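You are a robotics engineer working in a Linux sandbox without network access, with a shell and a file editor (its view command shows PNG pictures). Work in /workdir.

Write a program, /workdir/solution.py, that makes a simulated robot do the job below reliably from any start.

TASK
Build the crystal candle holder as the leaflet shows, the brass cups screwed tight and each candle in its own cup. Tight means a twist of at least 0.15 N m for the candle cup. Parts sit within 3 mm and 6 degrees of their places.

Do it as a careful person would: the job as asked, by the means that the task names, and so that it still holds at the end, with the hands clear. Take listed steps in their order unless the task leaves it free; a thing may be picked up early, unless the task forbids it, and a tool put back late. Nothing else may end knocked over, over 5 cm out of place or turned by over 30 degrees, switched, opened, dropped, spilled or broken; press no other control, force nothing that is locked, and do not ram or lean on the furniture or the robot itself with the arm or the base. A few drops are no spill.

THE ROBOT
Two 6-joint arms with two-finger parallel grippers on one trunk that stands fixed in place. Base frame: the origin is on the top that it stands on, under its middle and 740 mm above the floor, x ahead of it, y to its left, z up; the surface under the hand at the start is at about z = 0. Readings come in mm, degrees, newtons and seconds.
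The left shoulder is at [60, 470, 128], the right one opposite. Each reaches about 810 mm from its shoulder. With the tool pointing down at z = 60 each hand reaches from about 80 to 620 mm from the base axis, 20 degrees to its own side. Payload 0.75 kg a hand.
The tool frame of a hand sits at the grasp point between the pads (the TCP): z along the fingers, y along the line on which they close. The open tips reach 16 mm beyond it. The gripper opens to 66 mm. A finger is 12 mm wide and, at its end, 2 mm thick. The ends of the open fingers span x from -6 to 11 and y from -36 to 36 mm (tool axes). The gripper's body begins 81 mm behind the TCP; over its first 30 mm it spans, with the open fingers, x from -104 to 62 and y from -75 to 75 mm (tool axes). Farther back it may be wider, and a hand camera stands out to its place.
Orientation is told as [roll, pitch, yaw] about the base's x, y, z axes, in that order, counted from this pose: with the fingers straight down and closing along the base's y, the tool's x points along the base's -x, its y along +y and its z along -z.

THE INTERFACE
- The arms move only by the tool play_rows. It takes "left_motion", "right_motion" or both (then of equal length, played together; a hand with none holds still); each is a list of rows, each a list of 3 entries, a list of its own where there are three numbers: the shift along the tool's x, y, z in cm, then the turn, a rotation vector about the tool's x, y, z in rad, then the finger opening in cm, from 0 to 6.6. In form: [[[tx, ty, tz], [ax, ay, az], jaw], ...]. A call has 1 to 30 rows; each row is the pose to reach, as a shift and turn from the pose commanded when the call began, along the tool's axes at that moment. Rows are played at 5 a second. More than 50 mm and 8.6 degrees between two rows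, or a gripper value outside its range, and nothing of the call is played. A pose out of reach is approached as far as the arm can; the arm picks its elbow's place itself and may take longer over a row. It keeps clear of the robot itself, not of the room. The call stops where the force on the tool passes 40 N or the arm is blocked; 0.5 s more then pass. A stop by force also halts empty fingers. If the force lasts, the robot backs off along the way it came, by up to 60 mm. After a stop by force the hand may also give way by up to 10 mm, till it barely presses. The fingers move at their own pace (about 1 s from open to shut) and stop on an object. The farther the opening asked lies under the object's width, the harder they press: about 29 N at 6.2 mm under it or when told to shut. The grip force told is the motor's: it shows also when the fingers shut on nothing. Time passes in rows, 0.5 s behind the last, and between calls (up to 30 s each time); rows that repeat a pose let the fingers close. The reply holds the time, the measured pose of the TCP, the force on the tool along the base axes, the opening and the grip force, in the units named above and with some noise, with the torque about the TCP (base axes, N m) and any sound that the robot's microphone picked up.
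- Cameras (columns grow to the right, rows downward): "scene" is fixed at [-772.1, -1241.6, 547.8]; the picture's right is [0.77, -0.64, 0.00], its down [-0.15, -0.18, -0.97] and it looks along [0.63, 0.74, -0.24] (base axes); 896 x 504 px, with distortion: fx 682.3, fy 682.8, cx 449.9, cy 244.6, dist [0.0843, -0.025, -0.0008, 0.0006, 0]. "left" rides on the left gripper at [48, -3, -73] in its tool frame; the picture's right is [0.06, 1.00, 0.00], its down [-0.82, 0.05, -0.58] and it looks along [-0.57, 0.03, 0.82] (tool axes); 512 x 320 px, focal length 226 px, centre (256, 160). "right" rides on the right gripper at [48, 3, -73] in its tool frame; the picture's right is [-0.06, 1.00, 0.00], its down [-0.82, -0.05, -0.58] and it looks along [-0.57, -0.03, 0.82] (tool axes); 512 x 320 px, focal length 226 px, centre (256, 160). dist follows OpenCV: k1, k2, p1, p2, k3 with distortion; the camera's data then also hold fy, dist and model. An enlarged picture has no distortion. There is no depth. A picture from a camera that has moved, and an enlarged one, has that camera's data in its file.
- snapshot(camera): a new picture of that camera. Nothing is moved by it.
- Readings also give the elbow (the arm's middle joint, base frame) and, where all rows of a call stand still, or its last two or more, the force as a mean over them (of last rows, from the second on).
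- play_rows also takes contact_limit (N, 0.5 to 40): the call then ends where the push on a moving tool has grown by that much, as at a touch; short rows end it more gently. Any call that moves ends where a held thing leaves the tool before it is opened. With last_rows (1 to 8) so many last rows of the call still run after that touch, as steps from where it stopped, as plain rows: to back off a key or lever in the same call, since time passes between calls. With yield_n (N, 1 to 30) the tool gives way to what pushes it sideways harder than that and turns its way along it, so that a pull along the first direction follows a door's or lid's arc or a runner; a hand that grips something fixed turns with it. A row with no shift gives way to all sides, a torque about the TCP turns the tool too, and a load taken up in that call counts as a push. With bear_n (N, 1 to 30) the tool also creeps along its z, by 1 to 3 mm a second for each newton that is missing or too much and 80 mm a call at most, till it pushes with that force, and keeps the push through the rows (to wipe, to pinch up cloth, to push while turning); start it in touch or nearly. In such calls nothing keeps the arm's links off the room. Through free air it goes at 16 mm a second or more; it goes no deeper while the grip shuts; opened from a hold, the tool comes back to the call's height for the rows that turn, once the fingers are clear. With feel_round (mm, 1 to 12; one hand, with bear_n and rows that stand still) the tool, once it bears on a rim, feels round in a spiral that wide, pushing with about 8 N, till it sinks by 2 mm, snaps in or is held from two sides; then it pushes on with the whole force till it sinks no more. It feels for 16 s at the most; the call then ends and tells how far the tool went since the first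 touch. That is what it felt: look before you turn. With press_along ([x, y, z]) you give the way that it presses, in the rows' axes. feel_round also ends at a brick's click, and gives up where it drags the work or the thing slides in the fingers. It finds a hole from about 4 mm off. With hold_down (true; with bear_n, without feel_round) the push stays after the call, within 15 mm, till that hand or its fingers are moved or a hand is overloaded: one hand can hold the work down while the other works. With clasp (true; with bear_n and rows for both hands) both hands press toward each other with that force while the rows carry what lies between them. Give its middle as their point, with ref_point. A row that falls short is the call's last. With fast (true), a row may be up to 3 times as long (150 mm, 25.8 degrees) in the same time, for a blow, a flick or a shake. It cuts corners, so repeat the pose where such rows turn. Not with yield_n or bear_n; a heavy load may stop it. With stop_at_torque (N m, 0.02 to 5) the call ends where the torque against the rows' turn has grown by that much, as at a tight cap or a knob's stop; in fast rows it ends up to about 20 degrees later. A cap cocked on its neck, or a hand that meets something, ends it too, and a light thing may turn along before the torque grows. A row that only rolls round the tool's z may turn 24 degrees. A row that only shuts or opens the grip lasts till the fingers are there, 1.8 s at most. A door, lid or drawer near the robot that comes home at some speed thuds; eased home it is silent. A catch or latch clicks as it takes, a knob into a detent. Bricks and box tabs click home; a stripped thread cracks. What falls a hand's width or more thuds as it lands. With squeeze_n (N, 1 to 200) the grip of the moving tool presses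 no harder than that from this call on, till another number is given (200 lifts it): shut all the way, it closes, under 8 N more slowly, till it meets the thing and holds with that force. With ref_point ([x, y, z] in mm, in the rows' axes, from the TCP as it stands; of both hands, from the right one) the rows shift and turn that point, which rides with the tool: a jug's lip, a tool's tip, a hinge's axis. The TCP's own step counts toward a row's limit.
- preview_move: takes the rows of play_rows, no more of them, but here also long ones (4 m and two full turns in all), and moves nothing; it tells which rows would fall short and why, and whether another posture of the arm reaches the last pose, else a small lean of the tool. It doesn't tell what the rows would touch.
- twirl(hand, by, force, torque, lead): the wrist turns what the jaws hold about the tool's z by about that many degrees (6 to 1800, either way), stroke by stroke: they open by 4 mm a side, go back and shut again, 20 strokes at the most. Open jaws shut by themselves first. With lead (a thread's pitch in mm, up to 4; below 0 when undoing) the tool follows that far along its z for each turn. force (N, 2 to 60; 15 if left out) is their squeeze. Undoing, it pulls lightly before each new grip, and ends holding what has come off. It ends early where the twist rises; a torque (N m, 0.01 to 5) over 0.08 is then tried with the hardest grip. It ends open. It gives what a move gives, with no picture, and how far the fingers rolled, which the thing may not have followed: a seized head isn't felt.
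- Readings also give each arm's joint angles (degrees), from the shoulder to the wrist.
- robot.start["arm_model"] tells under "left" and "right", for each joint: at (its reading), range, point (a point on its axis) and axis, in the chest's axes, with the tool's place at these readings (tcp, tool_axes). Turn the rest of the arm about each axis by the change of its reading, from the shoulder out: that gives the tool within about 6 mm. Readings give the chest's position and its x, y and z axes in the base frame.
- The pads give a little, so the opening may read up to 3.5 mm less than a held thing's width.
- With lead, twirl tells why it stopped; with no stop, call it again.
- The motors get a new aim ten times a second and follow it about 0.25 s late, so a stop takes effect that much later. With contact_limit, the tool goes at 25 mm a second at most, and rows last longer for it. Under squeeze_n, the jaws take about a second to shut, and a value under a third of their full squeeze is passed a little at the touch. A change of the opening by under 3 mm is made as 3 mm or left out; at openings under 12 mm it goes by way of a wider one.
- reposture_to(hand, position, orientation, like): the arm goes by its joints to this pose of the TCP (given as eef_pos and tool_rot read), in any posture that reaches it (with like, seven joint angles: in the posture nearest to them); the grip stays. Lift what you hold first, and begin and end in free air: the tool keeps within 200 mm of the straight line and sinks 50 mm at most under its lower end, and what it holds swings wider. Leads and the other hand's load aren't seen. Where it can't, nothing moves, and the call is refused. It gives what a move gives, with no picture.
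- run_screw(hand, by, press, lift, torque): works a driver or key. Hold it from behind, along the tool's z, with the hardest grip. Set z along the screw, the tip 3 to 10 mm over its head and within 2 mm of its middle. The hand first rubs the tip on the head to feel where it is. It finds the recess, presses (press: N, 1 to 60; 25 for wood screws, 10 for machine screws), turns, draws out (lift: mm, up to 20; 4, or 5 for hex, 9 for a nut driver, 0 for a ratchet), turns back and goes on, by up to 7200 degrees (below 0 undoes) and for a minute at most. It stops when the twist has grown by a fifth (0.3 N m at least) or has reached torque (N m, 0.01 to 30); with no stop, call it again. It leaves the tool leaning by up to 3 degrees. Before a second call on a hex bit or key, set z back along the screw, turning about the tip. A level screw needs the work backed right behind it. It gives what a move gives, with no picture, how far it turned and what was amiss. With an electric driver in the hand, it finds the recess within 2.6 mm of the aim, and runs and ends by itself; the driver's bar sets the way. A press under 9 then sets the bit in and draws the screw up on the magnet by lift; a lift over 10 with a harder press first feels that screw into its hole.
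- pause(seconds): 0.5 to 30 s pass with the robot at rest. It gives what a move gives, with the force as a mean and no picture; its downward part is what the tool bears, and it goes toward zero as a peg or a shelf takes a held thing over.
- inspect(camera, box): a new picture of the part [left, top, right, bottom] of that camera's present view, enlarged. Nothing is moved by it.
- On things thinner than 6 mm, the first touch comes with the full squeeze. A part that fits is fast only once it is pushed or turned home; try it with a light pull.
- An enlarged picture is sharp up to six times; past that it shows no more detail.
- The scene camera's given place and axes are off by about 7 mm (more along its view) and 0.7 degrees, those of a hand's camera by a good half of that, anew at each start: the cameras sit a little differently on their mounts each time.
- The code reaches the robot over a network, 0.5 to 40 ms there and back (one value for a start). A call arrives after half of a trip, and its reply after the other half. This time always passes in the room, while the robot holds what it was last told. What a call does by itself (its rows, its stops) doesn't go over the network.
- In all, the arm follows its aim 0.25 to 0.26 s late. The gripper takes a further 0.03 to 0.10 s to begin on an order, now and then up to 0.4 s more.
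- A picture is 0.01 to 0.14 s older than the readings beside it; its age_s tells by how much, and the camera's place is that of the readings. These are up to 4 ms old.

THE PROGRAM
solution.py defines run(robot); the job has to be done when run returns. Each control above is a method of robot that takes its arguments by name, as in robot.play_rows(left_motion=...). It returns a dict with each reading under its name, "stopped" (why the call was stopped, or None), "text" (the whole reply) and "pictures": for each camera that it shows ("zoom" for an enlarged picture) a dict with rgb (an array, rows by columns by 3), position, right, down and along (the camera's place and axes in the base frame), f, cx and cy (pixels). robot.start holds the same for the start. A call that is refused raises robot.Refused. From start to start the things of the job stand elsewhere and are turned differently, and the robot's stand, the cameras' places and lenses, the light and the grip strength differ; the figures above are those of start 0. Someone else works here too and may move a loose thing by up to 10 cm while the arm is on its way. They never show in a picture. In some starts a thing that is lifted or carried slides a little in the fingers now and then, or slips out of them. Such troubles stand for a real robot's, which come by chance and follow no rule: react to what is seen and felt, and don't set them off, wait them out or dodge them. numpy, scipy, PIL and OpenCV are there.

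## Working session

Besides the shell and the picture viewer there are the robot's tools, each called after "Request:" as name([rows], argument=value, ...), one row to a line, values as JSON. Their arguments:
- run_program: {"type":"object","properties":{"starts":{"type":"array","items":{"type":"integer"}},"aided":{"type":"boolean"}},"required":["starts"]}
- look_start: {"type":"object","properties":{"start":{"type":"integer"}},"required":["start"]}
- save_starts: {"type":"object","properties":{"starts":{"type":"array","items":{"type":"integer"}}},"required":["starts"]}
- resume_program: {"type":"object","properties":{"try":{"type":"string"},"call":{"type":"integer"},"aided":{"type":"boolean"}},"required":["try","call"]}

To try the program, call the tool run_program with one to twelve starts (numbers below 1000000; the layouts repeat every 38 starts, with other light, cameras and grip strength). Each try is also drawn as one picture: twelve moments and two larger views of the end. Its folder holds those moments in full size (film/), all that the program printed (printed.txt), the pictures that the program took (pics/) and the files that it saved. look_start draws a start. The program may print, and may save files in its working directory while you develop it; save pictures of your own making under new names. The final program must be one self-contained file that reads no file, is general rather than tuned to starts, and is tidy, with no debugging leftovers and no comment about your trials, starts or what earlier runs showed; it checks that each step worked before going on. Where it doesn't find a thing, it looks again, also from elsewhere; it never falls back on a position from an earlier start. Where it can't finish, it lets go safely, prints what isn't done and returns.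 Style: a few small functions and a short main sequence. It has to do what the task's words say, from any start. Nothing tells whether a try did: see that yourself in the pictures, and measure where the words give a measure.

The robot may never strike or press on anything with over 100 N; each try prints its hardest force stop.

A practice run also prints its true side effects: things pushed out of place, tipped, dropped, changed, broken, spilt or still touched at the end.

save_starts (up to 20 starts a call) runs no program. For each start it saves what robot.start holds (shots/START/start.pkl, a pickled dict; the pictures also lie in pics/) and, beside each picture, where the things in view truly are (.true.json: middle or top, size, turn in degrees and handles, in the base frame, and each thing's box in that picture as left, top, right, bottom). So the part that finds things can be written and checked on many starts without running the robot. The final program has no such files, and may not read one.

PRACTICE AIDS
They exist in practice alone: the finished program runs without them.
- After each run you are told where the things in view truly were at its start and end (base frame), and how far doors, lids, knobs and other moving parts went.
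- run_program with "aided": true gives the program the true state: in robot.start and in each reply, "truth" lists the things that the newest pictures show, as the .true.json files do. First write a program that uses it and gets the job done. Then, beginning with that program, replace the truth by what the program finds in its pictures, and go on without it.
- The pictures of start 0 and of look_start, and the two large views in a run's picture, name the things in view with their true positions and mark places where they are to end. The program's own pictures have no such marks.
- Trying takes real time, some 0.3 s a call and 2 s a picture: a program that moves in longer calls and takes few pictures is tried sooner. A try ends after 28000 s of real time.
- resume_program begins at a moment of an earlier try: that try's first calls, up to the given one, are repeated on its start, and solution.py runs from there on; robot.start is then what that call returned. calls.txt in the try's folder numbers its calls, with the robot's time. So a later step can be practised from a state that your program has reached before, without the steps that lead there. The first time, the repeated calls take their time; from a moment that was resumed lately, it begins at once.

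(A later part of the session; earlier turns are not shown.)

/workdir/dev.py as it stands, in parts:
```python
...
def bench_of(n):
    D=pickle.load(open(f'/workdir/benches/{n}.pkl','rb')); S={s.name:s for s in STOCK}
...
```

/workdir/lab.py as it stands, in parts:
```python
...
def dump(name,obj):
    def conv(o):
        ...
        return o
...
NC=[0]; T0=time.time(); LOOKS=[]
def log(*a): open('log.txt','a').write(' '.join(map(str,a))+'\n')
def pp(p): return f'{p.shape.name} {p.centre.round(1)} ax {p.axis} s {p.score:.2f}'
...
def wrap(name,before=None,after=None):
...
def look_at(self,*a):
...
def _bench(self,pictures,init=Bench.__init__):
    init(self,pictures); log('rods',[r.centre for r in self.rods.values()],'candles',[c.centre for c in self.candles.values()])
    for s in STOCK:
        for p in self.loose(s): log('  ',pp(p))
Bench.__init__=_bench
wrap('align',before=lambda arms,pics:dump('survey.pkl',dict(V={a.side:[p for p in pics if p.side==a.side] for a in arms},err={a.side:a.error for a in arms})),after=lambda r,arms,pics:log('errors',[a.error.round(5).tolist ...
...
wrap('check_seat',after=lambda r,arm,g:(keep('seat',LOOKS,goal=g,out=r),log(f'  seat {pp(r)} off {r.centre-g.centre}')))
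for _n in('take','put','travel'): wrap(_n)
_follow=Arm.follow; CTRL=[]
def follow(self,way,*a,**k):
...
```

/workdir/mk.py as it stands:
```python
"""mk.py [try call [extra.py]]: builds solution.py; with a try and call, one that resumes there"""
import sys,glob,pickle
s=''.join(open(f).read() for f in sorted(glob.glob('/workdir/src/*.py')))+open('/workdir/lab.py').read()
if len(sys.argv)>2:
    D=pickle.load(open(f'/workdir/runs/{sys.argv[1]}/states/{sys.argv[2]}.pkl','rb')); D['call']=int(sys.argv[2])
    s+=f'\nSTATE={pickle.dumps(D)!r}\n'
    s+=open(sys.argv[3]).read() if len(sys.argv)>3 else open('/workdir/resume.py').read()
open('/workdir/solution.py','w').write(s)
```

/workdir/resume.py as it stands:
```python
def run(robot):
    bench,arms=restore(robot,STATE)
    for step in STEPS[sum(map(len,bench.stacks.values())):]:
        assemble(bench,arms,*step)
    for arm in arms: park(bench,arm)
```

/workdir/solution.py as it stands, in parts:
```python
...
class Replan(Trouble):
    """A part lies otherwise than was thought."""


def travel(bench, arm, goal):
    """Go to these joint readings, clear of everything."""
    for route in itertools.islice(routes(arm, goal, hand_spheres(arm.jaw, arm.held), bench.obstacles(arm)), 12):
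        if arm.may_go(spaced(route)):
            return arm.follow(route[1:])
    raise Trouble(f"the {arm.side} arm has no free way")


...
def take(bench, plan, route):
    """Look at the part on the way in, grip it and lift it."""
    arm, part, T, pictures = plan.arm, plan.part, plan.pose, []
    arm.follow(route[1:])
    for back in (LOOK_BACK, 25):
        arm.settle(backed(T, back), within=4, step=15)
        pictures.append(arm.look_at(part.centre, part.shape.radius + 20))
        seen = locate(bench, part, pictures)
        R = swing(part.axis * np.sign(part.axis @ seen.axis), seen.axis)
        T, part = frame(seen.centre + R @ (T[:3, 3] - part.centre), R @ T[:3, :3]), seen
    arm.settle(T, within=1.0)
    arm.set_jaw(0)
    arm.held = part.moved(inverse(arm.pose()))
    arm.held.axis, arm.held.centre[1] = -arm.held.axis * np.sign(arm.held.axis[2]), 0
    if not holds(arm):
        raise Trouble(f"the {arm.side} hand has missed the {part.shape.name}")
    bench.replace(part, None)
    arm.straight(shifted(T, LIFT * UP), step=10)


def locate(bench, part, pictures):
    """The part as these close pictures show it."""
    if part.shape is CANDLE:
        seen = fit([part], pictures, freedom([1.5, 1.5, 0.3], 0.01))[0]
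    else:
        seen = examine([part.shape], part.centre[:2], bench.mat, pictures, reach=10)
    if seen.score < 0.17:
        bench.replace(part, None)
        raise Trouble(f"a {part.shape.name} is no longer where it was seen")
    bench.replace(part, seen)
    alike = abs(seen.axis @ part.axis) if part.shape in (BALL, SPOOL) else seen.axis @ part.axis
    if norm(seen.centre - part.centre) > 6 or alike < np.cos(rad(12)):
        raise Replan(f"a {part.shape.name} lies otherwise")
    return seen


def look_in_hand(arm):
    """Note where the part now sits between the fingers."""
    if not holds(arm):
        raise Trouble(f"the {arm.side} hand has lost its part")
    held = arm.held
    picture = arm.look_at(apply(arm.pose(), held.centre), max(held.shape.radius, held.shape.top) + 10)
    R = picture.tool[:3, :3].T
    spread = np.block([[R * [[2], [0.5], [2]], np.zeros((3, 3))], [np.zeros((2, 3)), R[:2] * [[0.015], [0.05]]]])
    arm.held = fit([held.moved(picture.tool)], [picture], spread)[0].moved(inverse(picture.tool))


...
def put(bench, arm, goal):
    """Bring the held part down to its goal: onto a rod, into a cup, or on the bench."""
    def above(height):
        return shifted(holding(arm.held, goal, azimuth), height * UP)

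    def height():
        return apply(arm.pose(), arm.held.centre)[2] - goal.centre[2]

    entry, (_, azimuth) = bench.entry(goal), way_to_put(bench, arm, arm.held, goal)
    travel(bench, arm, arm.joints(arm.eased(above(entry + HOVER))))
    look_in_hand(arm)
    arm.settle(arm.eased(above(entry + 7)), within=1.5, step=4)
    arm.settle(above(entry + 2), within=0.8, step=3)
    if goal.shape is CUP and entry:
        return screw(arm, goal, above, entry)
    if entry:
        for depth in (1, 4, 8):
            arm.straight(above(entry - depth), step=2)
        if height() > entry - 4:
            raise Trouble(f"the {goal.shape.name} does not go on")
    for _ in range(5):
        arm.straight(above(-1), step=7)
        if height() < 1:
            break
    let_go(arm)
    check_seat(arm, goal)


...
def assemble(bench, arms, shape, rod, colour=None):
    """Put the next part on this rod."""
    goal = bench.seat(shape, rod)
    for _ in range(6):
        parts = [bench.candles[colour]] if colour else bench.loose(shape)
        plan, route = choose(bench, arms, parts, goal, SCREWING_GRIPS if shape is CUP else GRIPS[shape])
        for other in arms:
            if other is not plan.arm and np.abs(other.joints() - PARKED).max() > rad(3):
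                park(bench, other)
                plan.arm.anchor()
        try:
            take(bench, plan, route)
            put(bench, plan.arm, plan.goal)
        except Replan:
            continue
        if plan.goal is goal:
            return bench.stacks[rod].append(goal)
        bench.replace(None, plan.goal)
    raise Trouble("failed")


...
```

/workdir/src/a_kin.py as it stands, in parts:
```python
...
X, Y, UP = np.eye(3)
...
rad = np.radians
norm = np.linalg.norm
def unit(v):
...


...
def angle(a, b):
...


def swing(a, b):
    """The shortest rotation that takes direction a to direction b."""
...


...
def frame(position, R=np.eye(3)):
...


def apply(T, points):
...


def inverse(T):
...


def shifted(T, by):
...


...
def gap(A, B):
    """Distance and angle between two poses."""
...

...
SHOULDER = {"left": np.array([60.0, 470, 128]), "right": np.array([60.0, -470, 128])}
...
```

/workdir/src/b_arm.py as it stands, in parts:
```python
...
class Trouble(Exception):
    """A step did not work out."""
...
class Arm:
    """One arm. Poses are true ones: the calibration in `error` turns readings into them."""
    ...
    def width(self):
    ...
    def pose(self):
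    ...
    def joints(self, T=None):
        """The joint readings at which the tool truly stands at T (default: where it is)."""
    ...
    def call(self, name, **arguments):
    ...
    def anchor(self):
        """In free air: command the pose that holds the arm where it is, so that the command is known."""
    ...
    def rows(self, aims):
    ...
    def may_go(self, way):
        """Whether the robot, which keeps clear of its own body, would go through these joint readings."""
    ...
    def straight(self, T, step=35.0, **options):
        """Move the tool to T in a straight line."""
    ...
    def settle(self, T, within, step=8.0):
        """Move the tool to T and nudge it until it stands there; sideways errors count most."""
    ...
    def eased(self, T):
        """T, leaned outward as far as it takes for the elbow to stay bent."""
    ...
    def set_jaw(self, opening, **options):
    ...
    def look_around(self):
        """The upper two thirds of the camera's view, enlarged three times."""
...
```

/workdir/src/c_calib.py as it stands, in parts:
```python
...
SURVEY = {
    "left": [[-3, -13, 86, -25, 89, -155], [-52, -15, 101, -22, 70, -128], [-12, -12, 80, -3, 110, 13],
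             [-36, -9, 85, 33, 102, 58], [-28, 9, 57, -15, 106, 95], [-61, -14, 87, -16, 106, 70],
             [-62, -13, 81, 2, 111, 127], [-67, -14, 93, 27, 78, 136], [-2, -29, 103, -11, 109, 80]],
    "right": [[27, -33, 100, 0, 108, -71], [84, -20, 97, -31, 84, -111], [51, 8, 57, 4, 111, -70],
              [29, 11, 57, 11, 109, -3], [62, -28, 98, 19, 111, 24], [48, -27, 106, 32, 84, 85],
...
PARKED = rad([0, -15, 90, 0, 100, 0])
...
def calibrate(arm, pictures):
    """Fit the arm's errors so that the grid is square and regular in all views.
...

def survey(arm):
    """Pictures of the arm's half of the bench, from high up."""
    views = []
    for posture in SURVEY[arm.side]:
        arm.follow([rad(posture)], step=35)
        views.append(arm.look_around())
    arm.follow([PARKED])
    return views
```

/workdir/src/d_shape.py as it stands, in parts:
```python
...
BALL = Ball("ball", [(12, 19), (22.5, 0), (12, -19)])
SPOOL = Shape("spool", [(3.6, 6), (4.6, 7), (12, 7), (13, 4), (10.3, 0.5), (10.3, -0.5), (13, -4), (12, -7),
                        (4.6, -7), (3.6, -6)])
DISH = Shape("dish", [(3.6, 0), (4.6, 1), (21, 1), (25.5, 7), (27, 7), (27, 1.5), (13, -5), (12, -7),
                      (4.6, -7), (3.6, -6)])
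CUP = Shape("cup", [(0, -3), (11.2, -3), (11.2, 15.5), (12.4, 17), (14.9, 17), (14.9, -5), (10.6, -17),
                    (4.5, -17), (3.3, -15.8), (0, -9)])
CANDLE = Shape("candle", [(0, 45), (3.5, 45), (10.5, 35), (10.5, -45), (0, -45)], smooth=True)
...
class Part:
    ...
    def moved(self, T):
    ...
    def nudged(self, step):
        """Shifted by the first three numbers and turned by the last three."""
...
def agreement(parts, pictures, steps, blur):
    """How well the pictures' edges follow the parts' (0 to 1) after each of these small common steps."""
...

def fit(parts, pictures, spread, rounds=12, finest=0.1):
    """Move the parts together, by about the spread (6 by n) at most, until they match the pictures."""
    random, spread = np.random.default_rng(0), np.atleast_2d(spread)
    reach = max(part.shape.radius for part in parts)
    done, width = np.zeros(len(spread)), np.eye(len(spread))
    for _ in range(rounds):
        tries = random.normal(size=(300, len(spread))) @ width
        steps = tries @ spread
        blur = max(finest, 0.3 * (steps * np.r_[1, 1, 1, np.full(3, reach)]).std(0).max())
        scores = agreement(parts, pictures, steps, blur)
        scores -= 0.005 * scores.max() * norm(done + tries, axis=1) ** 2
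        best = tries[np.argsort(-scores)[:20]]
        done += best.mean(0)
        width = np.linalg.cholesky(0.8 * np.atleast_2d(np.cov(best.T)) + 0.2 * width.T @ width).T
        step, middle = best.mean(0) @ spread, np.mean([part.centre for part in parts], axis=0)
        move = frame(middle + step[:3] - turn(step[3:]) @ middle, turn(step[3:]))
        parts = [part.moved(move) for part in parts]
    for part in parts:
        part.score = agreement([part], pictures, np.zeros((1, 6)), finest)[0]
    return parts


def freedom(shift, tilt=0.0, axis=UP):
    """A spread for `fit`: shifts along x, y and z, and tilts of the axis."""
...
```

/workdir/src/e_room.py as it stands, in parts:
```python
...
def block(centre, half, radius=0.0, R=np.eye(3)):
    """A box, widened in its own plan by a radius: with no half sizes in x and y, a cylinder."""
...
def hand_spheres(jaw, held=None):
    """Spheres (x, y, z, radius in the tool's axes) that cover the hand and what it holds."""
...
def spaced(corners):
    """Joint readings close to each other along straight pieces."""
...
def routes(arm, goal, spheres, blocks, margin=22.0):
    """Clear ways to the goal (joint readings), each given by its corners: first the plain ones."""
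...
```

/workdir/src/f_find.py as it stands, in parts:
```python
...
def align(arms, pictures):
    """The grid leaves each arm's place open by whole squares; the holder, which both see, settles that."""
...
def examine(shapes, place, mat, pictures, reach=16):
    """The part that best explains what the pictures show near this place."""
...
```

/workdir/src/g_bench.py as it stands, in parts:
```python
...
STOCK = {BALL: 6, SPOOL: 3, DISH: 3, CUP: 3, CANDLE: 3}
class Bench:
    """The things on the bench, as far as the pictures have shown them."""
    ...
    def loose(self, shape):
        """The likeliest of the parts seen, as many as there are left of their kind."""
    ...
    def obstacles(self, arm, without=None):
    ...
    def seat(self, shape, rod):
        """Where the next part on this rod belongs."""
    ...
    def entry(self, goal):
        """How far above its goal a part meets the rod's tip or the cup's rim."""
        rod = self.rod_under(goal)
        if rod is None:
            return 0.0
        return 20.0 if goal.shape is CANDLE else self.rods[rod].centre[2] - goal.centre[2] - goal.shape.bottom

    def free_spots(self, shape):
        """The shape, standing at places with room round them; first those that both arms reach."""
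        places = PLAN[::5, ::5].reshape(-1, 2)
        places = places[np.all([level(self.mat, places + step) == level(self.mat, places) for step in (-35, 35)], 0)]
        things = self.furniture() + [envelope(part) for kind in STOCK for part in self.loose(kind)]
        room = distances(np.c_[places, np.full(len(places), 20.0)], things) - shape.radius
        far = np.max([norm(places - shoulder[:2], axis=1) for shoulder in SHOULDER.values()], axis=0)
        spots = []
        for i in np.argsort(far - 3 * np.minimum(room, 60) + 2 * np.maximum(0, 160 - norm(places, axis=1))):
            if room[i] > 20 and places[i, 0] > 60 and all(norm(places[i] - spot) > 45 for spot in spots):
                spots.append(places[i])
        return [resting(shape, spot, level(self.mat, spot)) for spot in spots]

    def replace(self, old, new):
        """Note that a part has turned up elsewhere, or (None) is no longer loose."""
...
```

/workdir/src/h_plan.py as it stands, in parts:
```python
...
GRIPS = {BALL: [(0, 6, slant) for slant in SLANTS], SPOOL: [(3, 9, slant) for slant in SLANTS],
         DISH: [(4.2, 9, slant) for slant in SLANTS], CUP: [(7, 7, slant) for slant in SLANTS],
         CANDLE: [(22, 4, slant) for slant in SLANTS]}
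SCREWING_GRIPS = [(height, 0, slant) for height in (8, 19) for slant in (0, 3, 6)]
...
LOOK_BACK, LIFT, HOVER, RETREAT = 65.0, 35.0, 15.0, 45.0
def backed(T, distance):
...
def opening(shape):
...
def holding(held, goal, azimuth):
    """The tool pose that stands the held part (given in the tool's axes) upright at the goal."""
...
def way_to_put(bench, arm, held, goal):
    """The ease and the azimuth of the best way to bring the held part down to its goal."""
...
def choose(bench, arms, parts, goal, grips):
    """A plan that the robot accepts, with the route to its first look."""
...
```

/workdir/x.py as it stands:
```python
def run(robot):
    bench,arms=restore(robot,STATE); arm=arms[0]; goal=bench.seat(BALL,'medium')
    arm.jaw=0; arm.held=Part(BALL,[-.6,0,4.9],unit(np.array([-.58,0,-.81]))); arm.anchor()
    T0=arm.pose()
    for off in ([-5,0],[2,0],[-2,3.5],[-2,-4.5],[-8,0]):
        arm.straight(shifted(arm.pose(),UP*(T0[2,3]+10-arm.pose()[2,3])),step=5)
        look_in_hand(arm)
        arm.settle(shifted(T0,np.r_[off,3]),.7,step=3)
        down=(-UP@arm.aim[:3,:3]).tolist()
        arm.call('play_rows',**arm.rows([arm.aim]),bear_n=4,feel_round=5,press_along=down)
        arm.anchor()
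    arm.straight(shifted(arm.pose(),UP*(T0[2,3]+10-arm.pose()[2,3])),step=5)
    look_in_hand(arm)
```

```bash
cd /workdir; python - <<'E'
p='src/d_shape.py'; s=open(p).read()
s=s.replace('''def fit(parts, pictures, spread, rounds=12, finest=0.1):''','''def outermost(parts, pictures, steps, blur):
    """Agreement for glass close by, which shows rings inside its outline too, but none outside it."""
    nearer = np.r_[2.5 * unit(pictures[0].eye - parts[0].centre), 0, 0, 0]
    outside = np.maximum(0, agreement(parts, pictures, steps + nearer, blur)) if blur < 0.25 else 0
    return agreement(parts, pictures, steps, blur) - outside


def fit(parts, pictures, spread, measure=agreement, rounds=12, finest=0.1):''')
s=s.replace("scores = agreement(parts, pictures, steps, blur)\n        scores -= 0.005","scores = measure(parts, pictures, steps, blur)\n        scores -= 0.005")
s=s.replace("part.score = agreement([part], pictures, np.zeros((1, 6)), finest)[0]","part.score = measure([part], pictures, np.zeros((1, 6)), finest)[0]")
open(p,'w').write(s)

p='src/c_calib.py'; s=open(p).read()
a=s.index("def survey(arm)")
s=s[:a].rstrip()+"\n"
open(p,'w').write(s)
E
cat > src/i_work.py <<'E'


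# ---------------------------------------------------------------- handling the parts

class Replan(Trouble):
    """A part lies otherwise than was thought."""


def travel(bench, arm, goal):
    """Go to these joint readings, clear of everything."""
    for route in itertools.islice(routes(arm, goal, hand_spheres(arm.jaw, arm.held), bench.obstacles(arm)), 12):
        if arm.may_go(spaced(route)):
            return arm.follow(route[1:])
    raise Trouble(f"the {arm.side} arm has no free way")


def park(bench, arms):
    for arm in arms:
        if np.abs(arm.joints() - PARKED).max() > rad(3):
            arm.anchor()
            travel(bench, arm, PARKED)


def holds(arm):
    return arm.held is not None and -7 < arm.width() - 2 * arm.held.shape.radius < 2.5


def locate(bench, part, pictures):
    """The part as these close pictures show it."""
    if part.shape is CANDLE:
        seen = fit([part], pictures, freedom([1.5, 1.5, 0.3], 0.01))[0]
    else:
        seen = examine([part.shape], part.centre[:2], bench.mat, pictures, reach=10)
    if seen.score < 0.17:
        bench.replace(part, None)
        raise Trouble(f"a {part.shape.name} is no longer where it was seen")
    bench.replace(part, seen)
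    alike = abs(seen.axis @ part.axis) if part.shape in (BALL, SPOOL) else seen.axis @ part.axis
    if norm(seen.centre - part.centre) > 6 or alike < np.cos(rad(12)):
        raise Replan(f"a {part.shape.name} lies otherwise")
    return seen


def take(bench, plan, route):
    """Look at the part on the way in, grip it and lift it."""
    arm, part, T, pictures = plan.arm, plan.part, plan.pose, []
    arm.follow(route[1:])
    for back in (LOOK_BACK, 25):
        arm.settle(backed(T, back), within=4, step=15)
        pictures.append(arm.look_at(part.centre, part.shape.radius + 20))
        seen = locate(bench, part, pictures)
        R = swing(part.axis * np.sign(part.axis @ seen.axis), seen.axis)
        T, part = frame(seen.centre + R @ (T[:3, 3] - part.centre), R @ T[:3, :3]), seen
    arm.settle(T, within=1.0)
    arm.set_jaw(0)
    arm.held = part.moved(inverse(arm.pose()))
    arm.held.axis, arm.held.centre[1] = -arm.held.axis * np.sign(arm.held.axis[2]), 0
    if not holds(arm):
        raise Trouble(f"the {arm.side} hand has missed the {part.shape.name}")
    bench.replace(part, None)
    arm.straight(shifted(T, LIFT * UP), step=10)


def look_in_hand(arm):
    """Note where the part now sits between the fingers, in which it may have slid or turned."""
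    if not holds(arm):
        raise Trouble(f"the {arm.side} hand has lost its part")
    shape = arm.held.shape
    picture = arm.look_at(apply(arm.pose(), arm.held.centre), max(shape.radius, shape.top) + 12)
    picture.clear = picture.seamless > 0
    R, expected = picture.tool[:3, :3].T, arm.held.moved(picture.tool)
    spread = np.block([[R * [[2], [0.5], [2]], np.zeros((3, 3))], [np.zeros((2, 3)), R[:2] * [[0.015], [0.05]]]])
    guesses = [arm.held.nudged([x, 0, z, 0, tilt / 20, 0]) for x, z, tilt in itertools.product((-4, 0, 4), repeat=3)]
    fits = [fit([guess.moved(picture.tool)], [picture], spread, outermost if shape is BALL else agreement)[0] for guess in guesses]
    best = max(fits, key=lambda part: part.score - 0.006 * norm(part.centre - expected.centre) - 0.2 * angle(part.axis, expected.axis))
    arm.held = best.moved(inverse(picture.tool))


def let_go(arm):
    arm.set_jaw(opening(arm.held.shape))
    arm.held = None
    arm.straight(arm.eased(backed(arm.pose(), RETREAT)), step=10)


def check_seat(arm, goal):
    picture = arm.look_at(goal.centre, max(goal.shape.radius, goal.shape.top) + 15)
    return fit([goal], [picture], freedom([1, 1, 2], 0.03))[0]


def offset(arm, goal):
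    """How far beside and how far above its goal the held part is."""
    off = apply(arm.pose(), arm.held.centre) - goal.centre
    return norm(off[:2]), off[2]


def above(arm, goal, azimuth, height):
    return arm.eased(shifted(holding(arm.held, goal, azimuth), height * UP))


def line_up(bench, arm, goal):
    """Bring the held part just over the rod's tip, the cup or the free spot. Returns the hand's azimuth."""
    entry = bench.entry(goal)
    for _ in range(3):
        comfort, azimuth = way_to_put(bench, arm, arm.held, goal)
        if not comfort:
            break
        hover = above(arm, goal, azimuth, entry + HOVER)
        travel(bench, arm, arm.joints(hover))
        look_in_hand(arm)
        if gap(hover, above(arm, goal, azimuth, entry + HOVER))[1] < rad(6):
            arm.settle(above(arm, goal, azimuth, entry + 7), within=1.5, step=4)
            arm.settle(shifted(holding(arm.held, goal, azimuth), (entry + 2) * UP), within=0.8, step=3)
            return azimuth
    raise Trouble(f"the {goal.shape.name} sits badly in the hand")


def lower(arm, goal, height, step):
    """Straight down from where the hand is, until the held part is this high above its goal."""
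    T = shifted(arm.pose(), (height - offset(arm, goal)[1]) * UP)
    for _ in range(4):
        arm.straight(T, step)
        if offset(arm, goal)[1] < height + 2:
            return True
    return False


def feel_round(arm):
    """Search for the hole by touch."""
    arm.call("play_rows", **arm.rows([arm.aim]), bear_n=4, feel_round=5, press_along=(-UP @ arm.aim[:3, :3]).tolist())
    arm.anchor()


def put(bench, arm, goal):
    """Bring the held part down to its goal: onto a rod, into a cup, or on the bench."""
    entry = bench.entry(goal)
    azimuth = line_up(bench, arm, goal)
    if goal.shape is CUP and entry:
        return screw(arm, goal, lambda h: shifted(holding(arm.held, goal, azimuth), h * UP), entry)
    if entry:
        for depth in (1, 4, 8):
            arm.straight(shifted(holding(arm.held, goal, azimuth), (entry - depth) * UP), step=2)
        if offset(arm, goal)[1] > entry - 4.5:
            feel_round(arm)
        beside, height = offset(arm, goal)
        if beside > 5 or height > entry - 4.5:
            raise Trouble(f"the {goal.shape.name} does not go on")
    lower(arm, goal, -1, step=7)
    let_go(arm)
    check_seat(arm, goal)


def screw(arm, goal, above, entry):
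    for depth in (1, 3):
        arm.straight(above(entry - depth), step=2)
    for _ in range(3):
        arm.call("twirl", hand=arm.side, by=1800, force=15, torque=0.25, lead=1.0)
        arm.look_at(goal.centre, 40)
        if "twist" in arm.reading["text"] or arm.reading["stopped"]:
            break
    arm.jaw = opening(CUP)
    arm.anchor()
    let_go(arm)
    check_seat(arm, goal)


def set_aside(bench, arm):
    """Stand the held part on a free spot."""
    arm.anchor()
    arm.straight(arm.eased(shifted(arm.pose(), max(0, bench.height_to_clear(arm.held.moved(arm.pose()))) * UP)), step=7)
    look_in_hand(arm)
    for spot in bench.free_spots(arm.held.shape):
        if way_to_put(bench, arm, arm.held, spot)[0] > 0.2:
            put(bench, arm, spot)
            return bench.replace(None, spot)
    raise Trouble(f"there is no place to put the {arm.held.shape.name} down")


def survey(arm, go, scatter=0.0):
    """Pictures of the arm's half of the bench, from high up."""
    views = []
    arm.anchor()
    for posture in SURVEY[arm.side]:
        go(rad(posture))
        views.append(arm.look_around())
    go(PARKED)
    return views


def recover(bench, arms):
    """After a mishap: empty the hands, or else find out where everything is now."""
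    for arm in arms:
        if holds(arm):
            return set_aside(bench, arm)
        if arm.held:
            arm.anchor()
            let_go(arm)
    park(bench, arms)
    pictures = []
    for arm in arms:
        pictures += survey(arm, lambda q: travel(bench, arm, q))
    bench.take_stock(pictures)


def assemble(bench, arms, shape, rod, colour=None):
    """Put the next part on this rod."""
    goal = bench.seat(shape, rod)
    for _ in range(8):
        try:
            parts = [bench.candles[colour]] if colour else bench.loose(shape)
            plan, route = choose(bench, arms, parts, goal, SCREWING_GRIPS if shape is CUP else GRIPS[shape])
            park(bench, [arm for arm in arms if arm is not plan.arm])
            plan.arm.anchor()
            take(bench, plan, route)
            put(bench, plan.arm, plan.goal)
            if plan.goal is goal:
                return bench.stacks[rod].append(goal)
            bench.replace(None, plan.goal)
        except Replan:
            pass
        except Trouble as trouble:
            print(trouble)
            recover(bench, arms)
    raise Trouble("failed")


STEPS = [(BALL, "tall"), (BALL, "medium"), (BALL, "short"), (SPOOL, "tall"), (SPOOL, "medium"), (BALL, "tall"),
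         (BALL, "medium"), (SPOOL, "tall"), (BALL, "tall"), (DISH, "tall"), (DISH, "medium"), (DISH, "short"),
         (CUP, "short"), (CUP, "medium"), (CUP, "tall"),
         (CANDLE, "short", "pink"), (CANDLE, "medium", "green"), (CANDLE, "tall", "cream")]


def run(robot):
    arms = [Arm(robot, side) for side in SHOULDER]
    for arm in arms:
        arm.anchor()
        arm.follow([arm.joints() + rad([0, -25, 25, 0, 0, 0]) * (arm.joints()[2] < rad(50))])
        arm.straight(shifted(arm.pose(), UP * max(0, 280 - arm.pose()[2, 3])))
        arm.follow([PARKED])
    pictures = []
    for arm in arms:
        views = survey(arm, lambda q: arm.follow([q]))
        calibrate(arm, views)
        pictures += views
    align(arms, pictures)
    bench = Bench(pictures)
    try:
        for step in STEPS:
            assemble(bench, arms, *step)
        park(bench, arms)
    except Trouble as trouble:
        print("not done:", trouble)
E
python - <<'E'
p='/workdir/src/g_bench.py'; s=open(p).read()
s=s.replace('''    def free_spots(self''','''    def height_to_clear(self, part):
        """How far a part has to rise to come free of the rod that it may be on."""
        return self.entry(part) + HOVER

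    def free_spots(self''')
s=s.replace('''        return 20.0 if goal.shape is CANDLE else self.rods[rod].centre[2] - goal.centre[2] - goal.shape.bottom''',
'''        return self.rods[rod].centre[2] + 25 * (goal.shape is CANDLE) - goal.centre[2] - goal.shape.bottom''')
open(p,'w').write(s)
p='/workdir/lab.py'; s=open(p).read()
s=s.replace("for _n in('take','put','travel'): wrap(_n)","""for _n in('take','put','choose'): wrap(_n)
wrap('recover',before=lambda *a:log('RECOVER'))
wrap('feel_round',before=lambda *a:log('FEEL'))
_stock=Bench.take_stock
def take_stock(self,pics):
    dump(f'stock{NC[0]}.pkl',dict(pics=pics,bench=self.__dict__)) if NC[0]>170 else 0
    _stock(self,pics)
    for s in STOCK:
        for p in self.loose(s): log('  stock',pp(p))
Bench.take_stock=take_stock""")
s=s.replace("""    for s in STOCK:
        for p in self.loose(s): log('  ',pp(p))
""","")
open(p,'w').write(s)
E
sed -i 's/for arm in arms: park(bench,arm)/park(bench,arms)/' resume.py; python mk.py; python -c "
from dev import *
B,A=bench_of(0)
for s in STEPS:
  g=B.seat(*s[:2]); print(g.shape.name,g.centre,B.entry(g)); B.stacks[s[1]].append(g) if s[0] is not CANDLE else 0
"
```

```text
ball [355.27  26.66  61.5 ] 159.1842309219062
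ball [355.26 126.66  61.5 ] 107.18423092190619
ball [355.27 -73.34  61.5 ] 55.18423092190619
spool [355.27  26.66  87.5 ] 121.18423092190619
spool [355.26 126.66  87.5 ] 69.18423092190619
ball [355.27  26.66 113.5 ] 107.18423092190619
ball [355.26 126.66 113.5 ] 55.18423092190619
spool [355.27  26.66 139.5 ] 69.18423092190619
ball [355.27  26.66 165.5 ] 55.18423092190619
dish [355.27  26.66 191.5 ] 17.18423092190619
dish [355.26 126.66 139.5 ] 17.18423092190619
dish [355.27 -73.34  87.5 ] 17.18423092190619
cup [355.27 -73.34 105.5 ] 9.184230921906192
cup [355.26 126.66 157.5 ] 9.184230921906192
cup [355.27  26.66 209.5 ] 9.184230921906192
candle [355.27 -73.34 147.5 ] 20.18423092190619
candle [355.26 126.66 199.5 ] 20.18423092190619
candle [355.27  26.66 251.5 ] 20.18423092190619
```

Request:
run_program(starts=[38,41,5])

```text
start 38: the program ran to its end; ended at 1469 s after 1212 calls; force stops 0; side effects: none; picture: runs/019_start38/film.png
truly, at the start (base frame, mm): crystal ball middle [378.0, 244.0, 28.0], turned 121.0 degrees; spool spacer middle [167.0, 204.0, 12.0], turned -165.0 degrees; crystal ball middle [91.0, 61.0, 19.0], turned -144.0 degrees; drip dish middle [273.0, -185.0, 16.0], turned -32.0 degrees; green candle middle [220.0, -57.0, 59.0], turned -90.0 degrees; crystal ball middle [236.0, 424.0, 19.0], turned -102.0 degrees; spool spacer middle [207.0, 141.0, 16.0], turned -25.0 degrees; crystal ball middle [109.0, 229.0, 19.0], turned 178.0 degrees; spool spacer middle [363.0, 337.0, 16.0], turned 49.0 degrees; drip dish middle [256.0, -278.0, 16.0], turned 173.0 degrees; cream candle middle [220.0, -102.0, 59.0], turned -90.0 degrees; crystal ball middle [433.0, 376.0, 19.0], turned -125.0 degrees; drip dish middle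 [359.0, -174.0, 16.0], turned -83.0 degrees; pink candle middle [220.0, -12.0, 59.0], turned -90.0 degrees; candle cup middle [104.0, -140.0, 17.0], turned -51.0 degrees; candle cup middle [343.0, -320.0, 15.0], turned 178.0 degrees
truly, at the end (base frame, mm): crystal ball middle [351.0, 25.0, 62.0], turned 91.0 degrees; spool spacer middle [350.0, 24.0, 88.0], turned -16.0 degrees; crystal ball middle [351.0, -75.0, 62.0], turned 54.0 degrees; drip dish middle [350.0, 24.0, 192.0], turned -49.0 degrees; green candle middle [350.0, 124.0, 202.0], turned -15.0 degrees; crystal ball middle [350.0, 125.0, 114.0], turned -178.0 degrees; spool spacer middle [350.0, 24.0, 140.0], turned -29.0 degrees; crystal ball middle [351.0, 24.0, 114.0], turned 162.0 degrees; spool spacer middle [351.0, 125.0, 88.0], turned 33.0 degrees; crystal ball middle [351.0, 24.0, 166.0], turned -146.0 degrees; drip dish middle [351.0, -75.0, 88.0], turned 173.0 degrees; cream candle middle [350.0, 24.0, 256.0], turned 30.0 degrees; crystal ball middle [350.0, 124.0, 62.0], turned 159.0 degrees; drip dish middle [350.0, 125.0, 140.0], turned -88.0 degrees; pink candle middle [350.0, -75.0, 149.0], turned 165.0 degrees; candle cup middle [350.0, -75.0, 106.0], turned -97.0 degrees
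the left arm has no free way
the left arm has no free way
the left arm has no free way
the left arm has no free way
no cup is within reach
the left arm was stopped: out of reach

start 41: the program ran to its end; ended at 324 s after 313 calls; force stops 0; side effects: none; picture: runs/019_start41/film.png
truly, at the start (base frame, mm): crystal ball middle [121.0, 138.0, 28.0], turned 132.0 degrees; crystal ball middle [290.0, 280.0, 28.0], turned 91.0 degrees; drip dish middle [182.0, -206.0, 16.0], turned 130.0 degrees; green candle middle [120.0, -57.0, 59.0], turned -90.0 degrees; crystal ball middle [125.0, 332.0, 28.0], turned -23.0 degrees; spool spacer middle [129.0, 52.0, 16.0], turned 171.0 degrees; crystal ball middle [-65.0, 207.0, 19.0], turned -147.0 degrees; spool spacer middle [359.0, 267.0, 12.0], turned -86.0 degrees; crystal ball middle [197.0, 392.0, 19.0], turned 106.0 degrees; drip dish middle [67.0, -275.0, 12.0], turned -80.0 degrees; cream candle middle [120.0, -102.0, 59.0], turned -90.0 degrees; crystal ball middle [377.0, 401.0, 19.0], turned -30.0 degrees; drip dish middle [377.0, -264.0, 7.0], turned 159.0 degrees; pink candle middle [120.0, -12.0, 59.0], turned -90.0 degrees; candle cup middle [5.0, -123.0, 17.0], turned 169.0 degrees; candle cup middle [143.0, -317.0, 15.0], turned -4.0 degrees
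truly, at the end (base frame, mm): crystal ball middle [250.0, 24.0, 62.0], turned 26.0 degrees; spool spacer middle [37.0, 102.0, 7.0], turned -82.0 degrees; crystal ball middle [250.0, -75.0, 62.0], turned 75.0 degrees; drip dish middle [182.0, -206.0, 16.0], turned 130.0 degrees; green candle middle [120.0, -57.0, 59.0], turned -90.0 degrees; crystal ball middle [125.0, 332.0, 28.0], turned -23.0 degrees; spool spacer middle [129.0, 52.0, 16.0], turned 171.0 degrees; crystal ball middle [250.0, 125.0, 62.0], turned -162.0 degrees; spool spacer middle [359.0, 267.0, 12.0], turned -86.0 degrees; crystal ball middle [197.0, 392.0, 19.0], turned 106.0 degrees; drip dish middle [67.0, -275.0, 12.0], turned -80.0 degrees; cream candle middle [120.0, -102.0, 59.0], turned -90.0 degrees; crystal ball middle [377.0, 401.0, 19.0], turned -30.0 degrees; drip dish middle [377.0, -264.0, 7.0], turned 159.0 degrees; pink candle middle [120.0, -12.0, 59.0], turned -90.0 degrees; candle cup middle [5.0, -123.0, 17.0], turned 169.0 degrees
not done: failed

start 5: the program ran to its end; ended at 382 s after 469 calls; force stops 0; side effects: none; picture: runs/019_start5/film.png
truly, at the start (base frame, mm): crystal ball middle [463.0, 264.0, 28.0], turned 111.0 degrees; spool spacer middle [124.0, 17.0, 7.0], turned -34.0 degrees; crystal ball middle [108.0, 122.0, 19.0], turned -103.0 degrees; drip dish middle [79.0, -81.0, 7.0], turned -133.0 degrees; green candle middle [270.0, -7.0, 59.0], turned -90.0 degrees; crystal ball middle [90.0, 314.0, 19.0], turned -172.0 degrees; spool spacer middle [287.0, 120.0, 16.0], turned 78.0 degrees; crystal ball middle [262.0, 461.0, 19.0], turned -160.0 degrees; spool spacer middle [395.0, 280.0, 16.0], turned 145.0 degrees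; crystal ball middle [379.0, 344.0, 28.0], turned -36.0 degrees; drip dish middle [327.0, -147.0, 16.0], turned -173.0 degrees; cream candle middle [270.0, -52.0, 59.0], turned -90.0 degrees; crystal ball middle [408.0, 463.0, 19.0], turned 26.0 degrees; drip dish middle [450.0, -130.0, 16.0], turned -90.0 degrees; pink candle middle [270.0, 38.0, 59.0], turned -90.0 degrees; candle cup middle [608.0, -167.0, 17.0], turned -43.0 degrees
truly, at the end (base frame, mm): crystal ball middle [400.0, 174.0, 62.0], turned -159.0 degrees; spool spacer middle [124.0, 17.0, 7.0], turned -34.0 degrees; crystal ball middle [108.0, 122.0, 19.0], turned -103.0 degrees; drip dish middle [79.0, -81.0, 7.0], turned -133.0 degrees; green candle middle [270.0, -7.0, 59.0], turned -90.0 degrees; crystal ball middle [90.0, 314.0, 19.0], turned -172.0 degrees; spool spacer middle [287.0, 120.0, 16.0], turned 78.0 degrees; crystal ball middle [262.0, 461.0, 19.0], turned -160.0 degrees; spool spacer middle [347.0, 356.0, 16.0], turned 149.0 degrees; crystal ball middle [400.0, 75.0, 62.0], turned 22.0 degrees; drip dish middle [327.0, -147.0, 16.0], turned -173.0 degrees; cream candle middle [270.0, -52.0, 59.0], turned -90.0 degrees; crystal ball middle [400.0, -26.0, 62.0], turned 11.0 degrees; drip dish middle [450.0, -130.0, 16.0], turned -90.0 degrees; pink candle middle [270.0, 38.0, 59.0], turned -90.0 degrees; candle cup middle [608.0, -167.0, 17.0], turned -43.0 degrees
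a spool is no longer where it was seen
not done: failed
```

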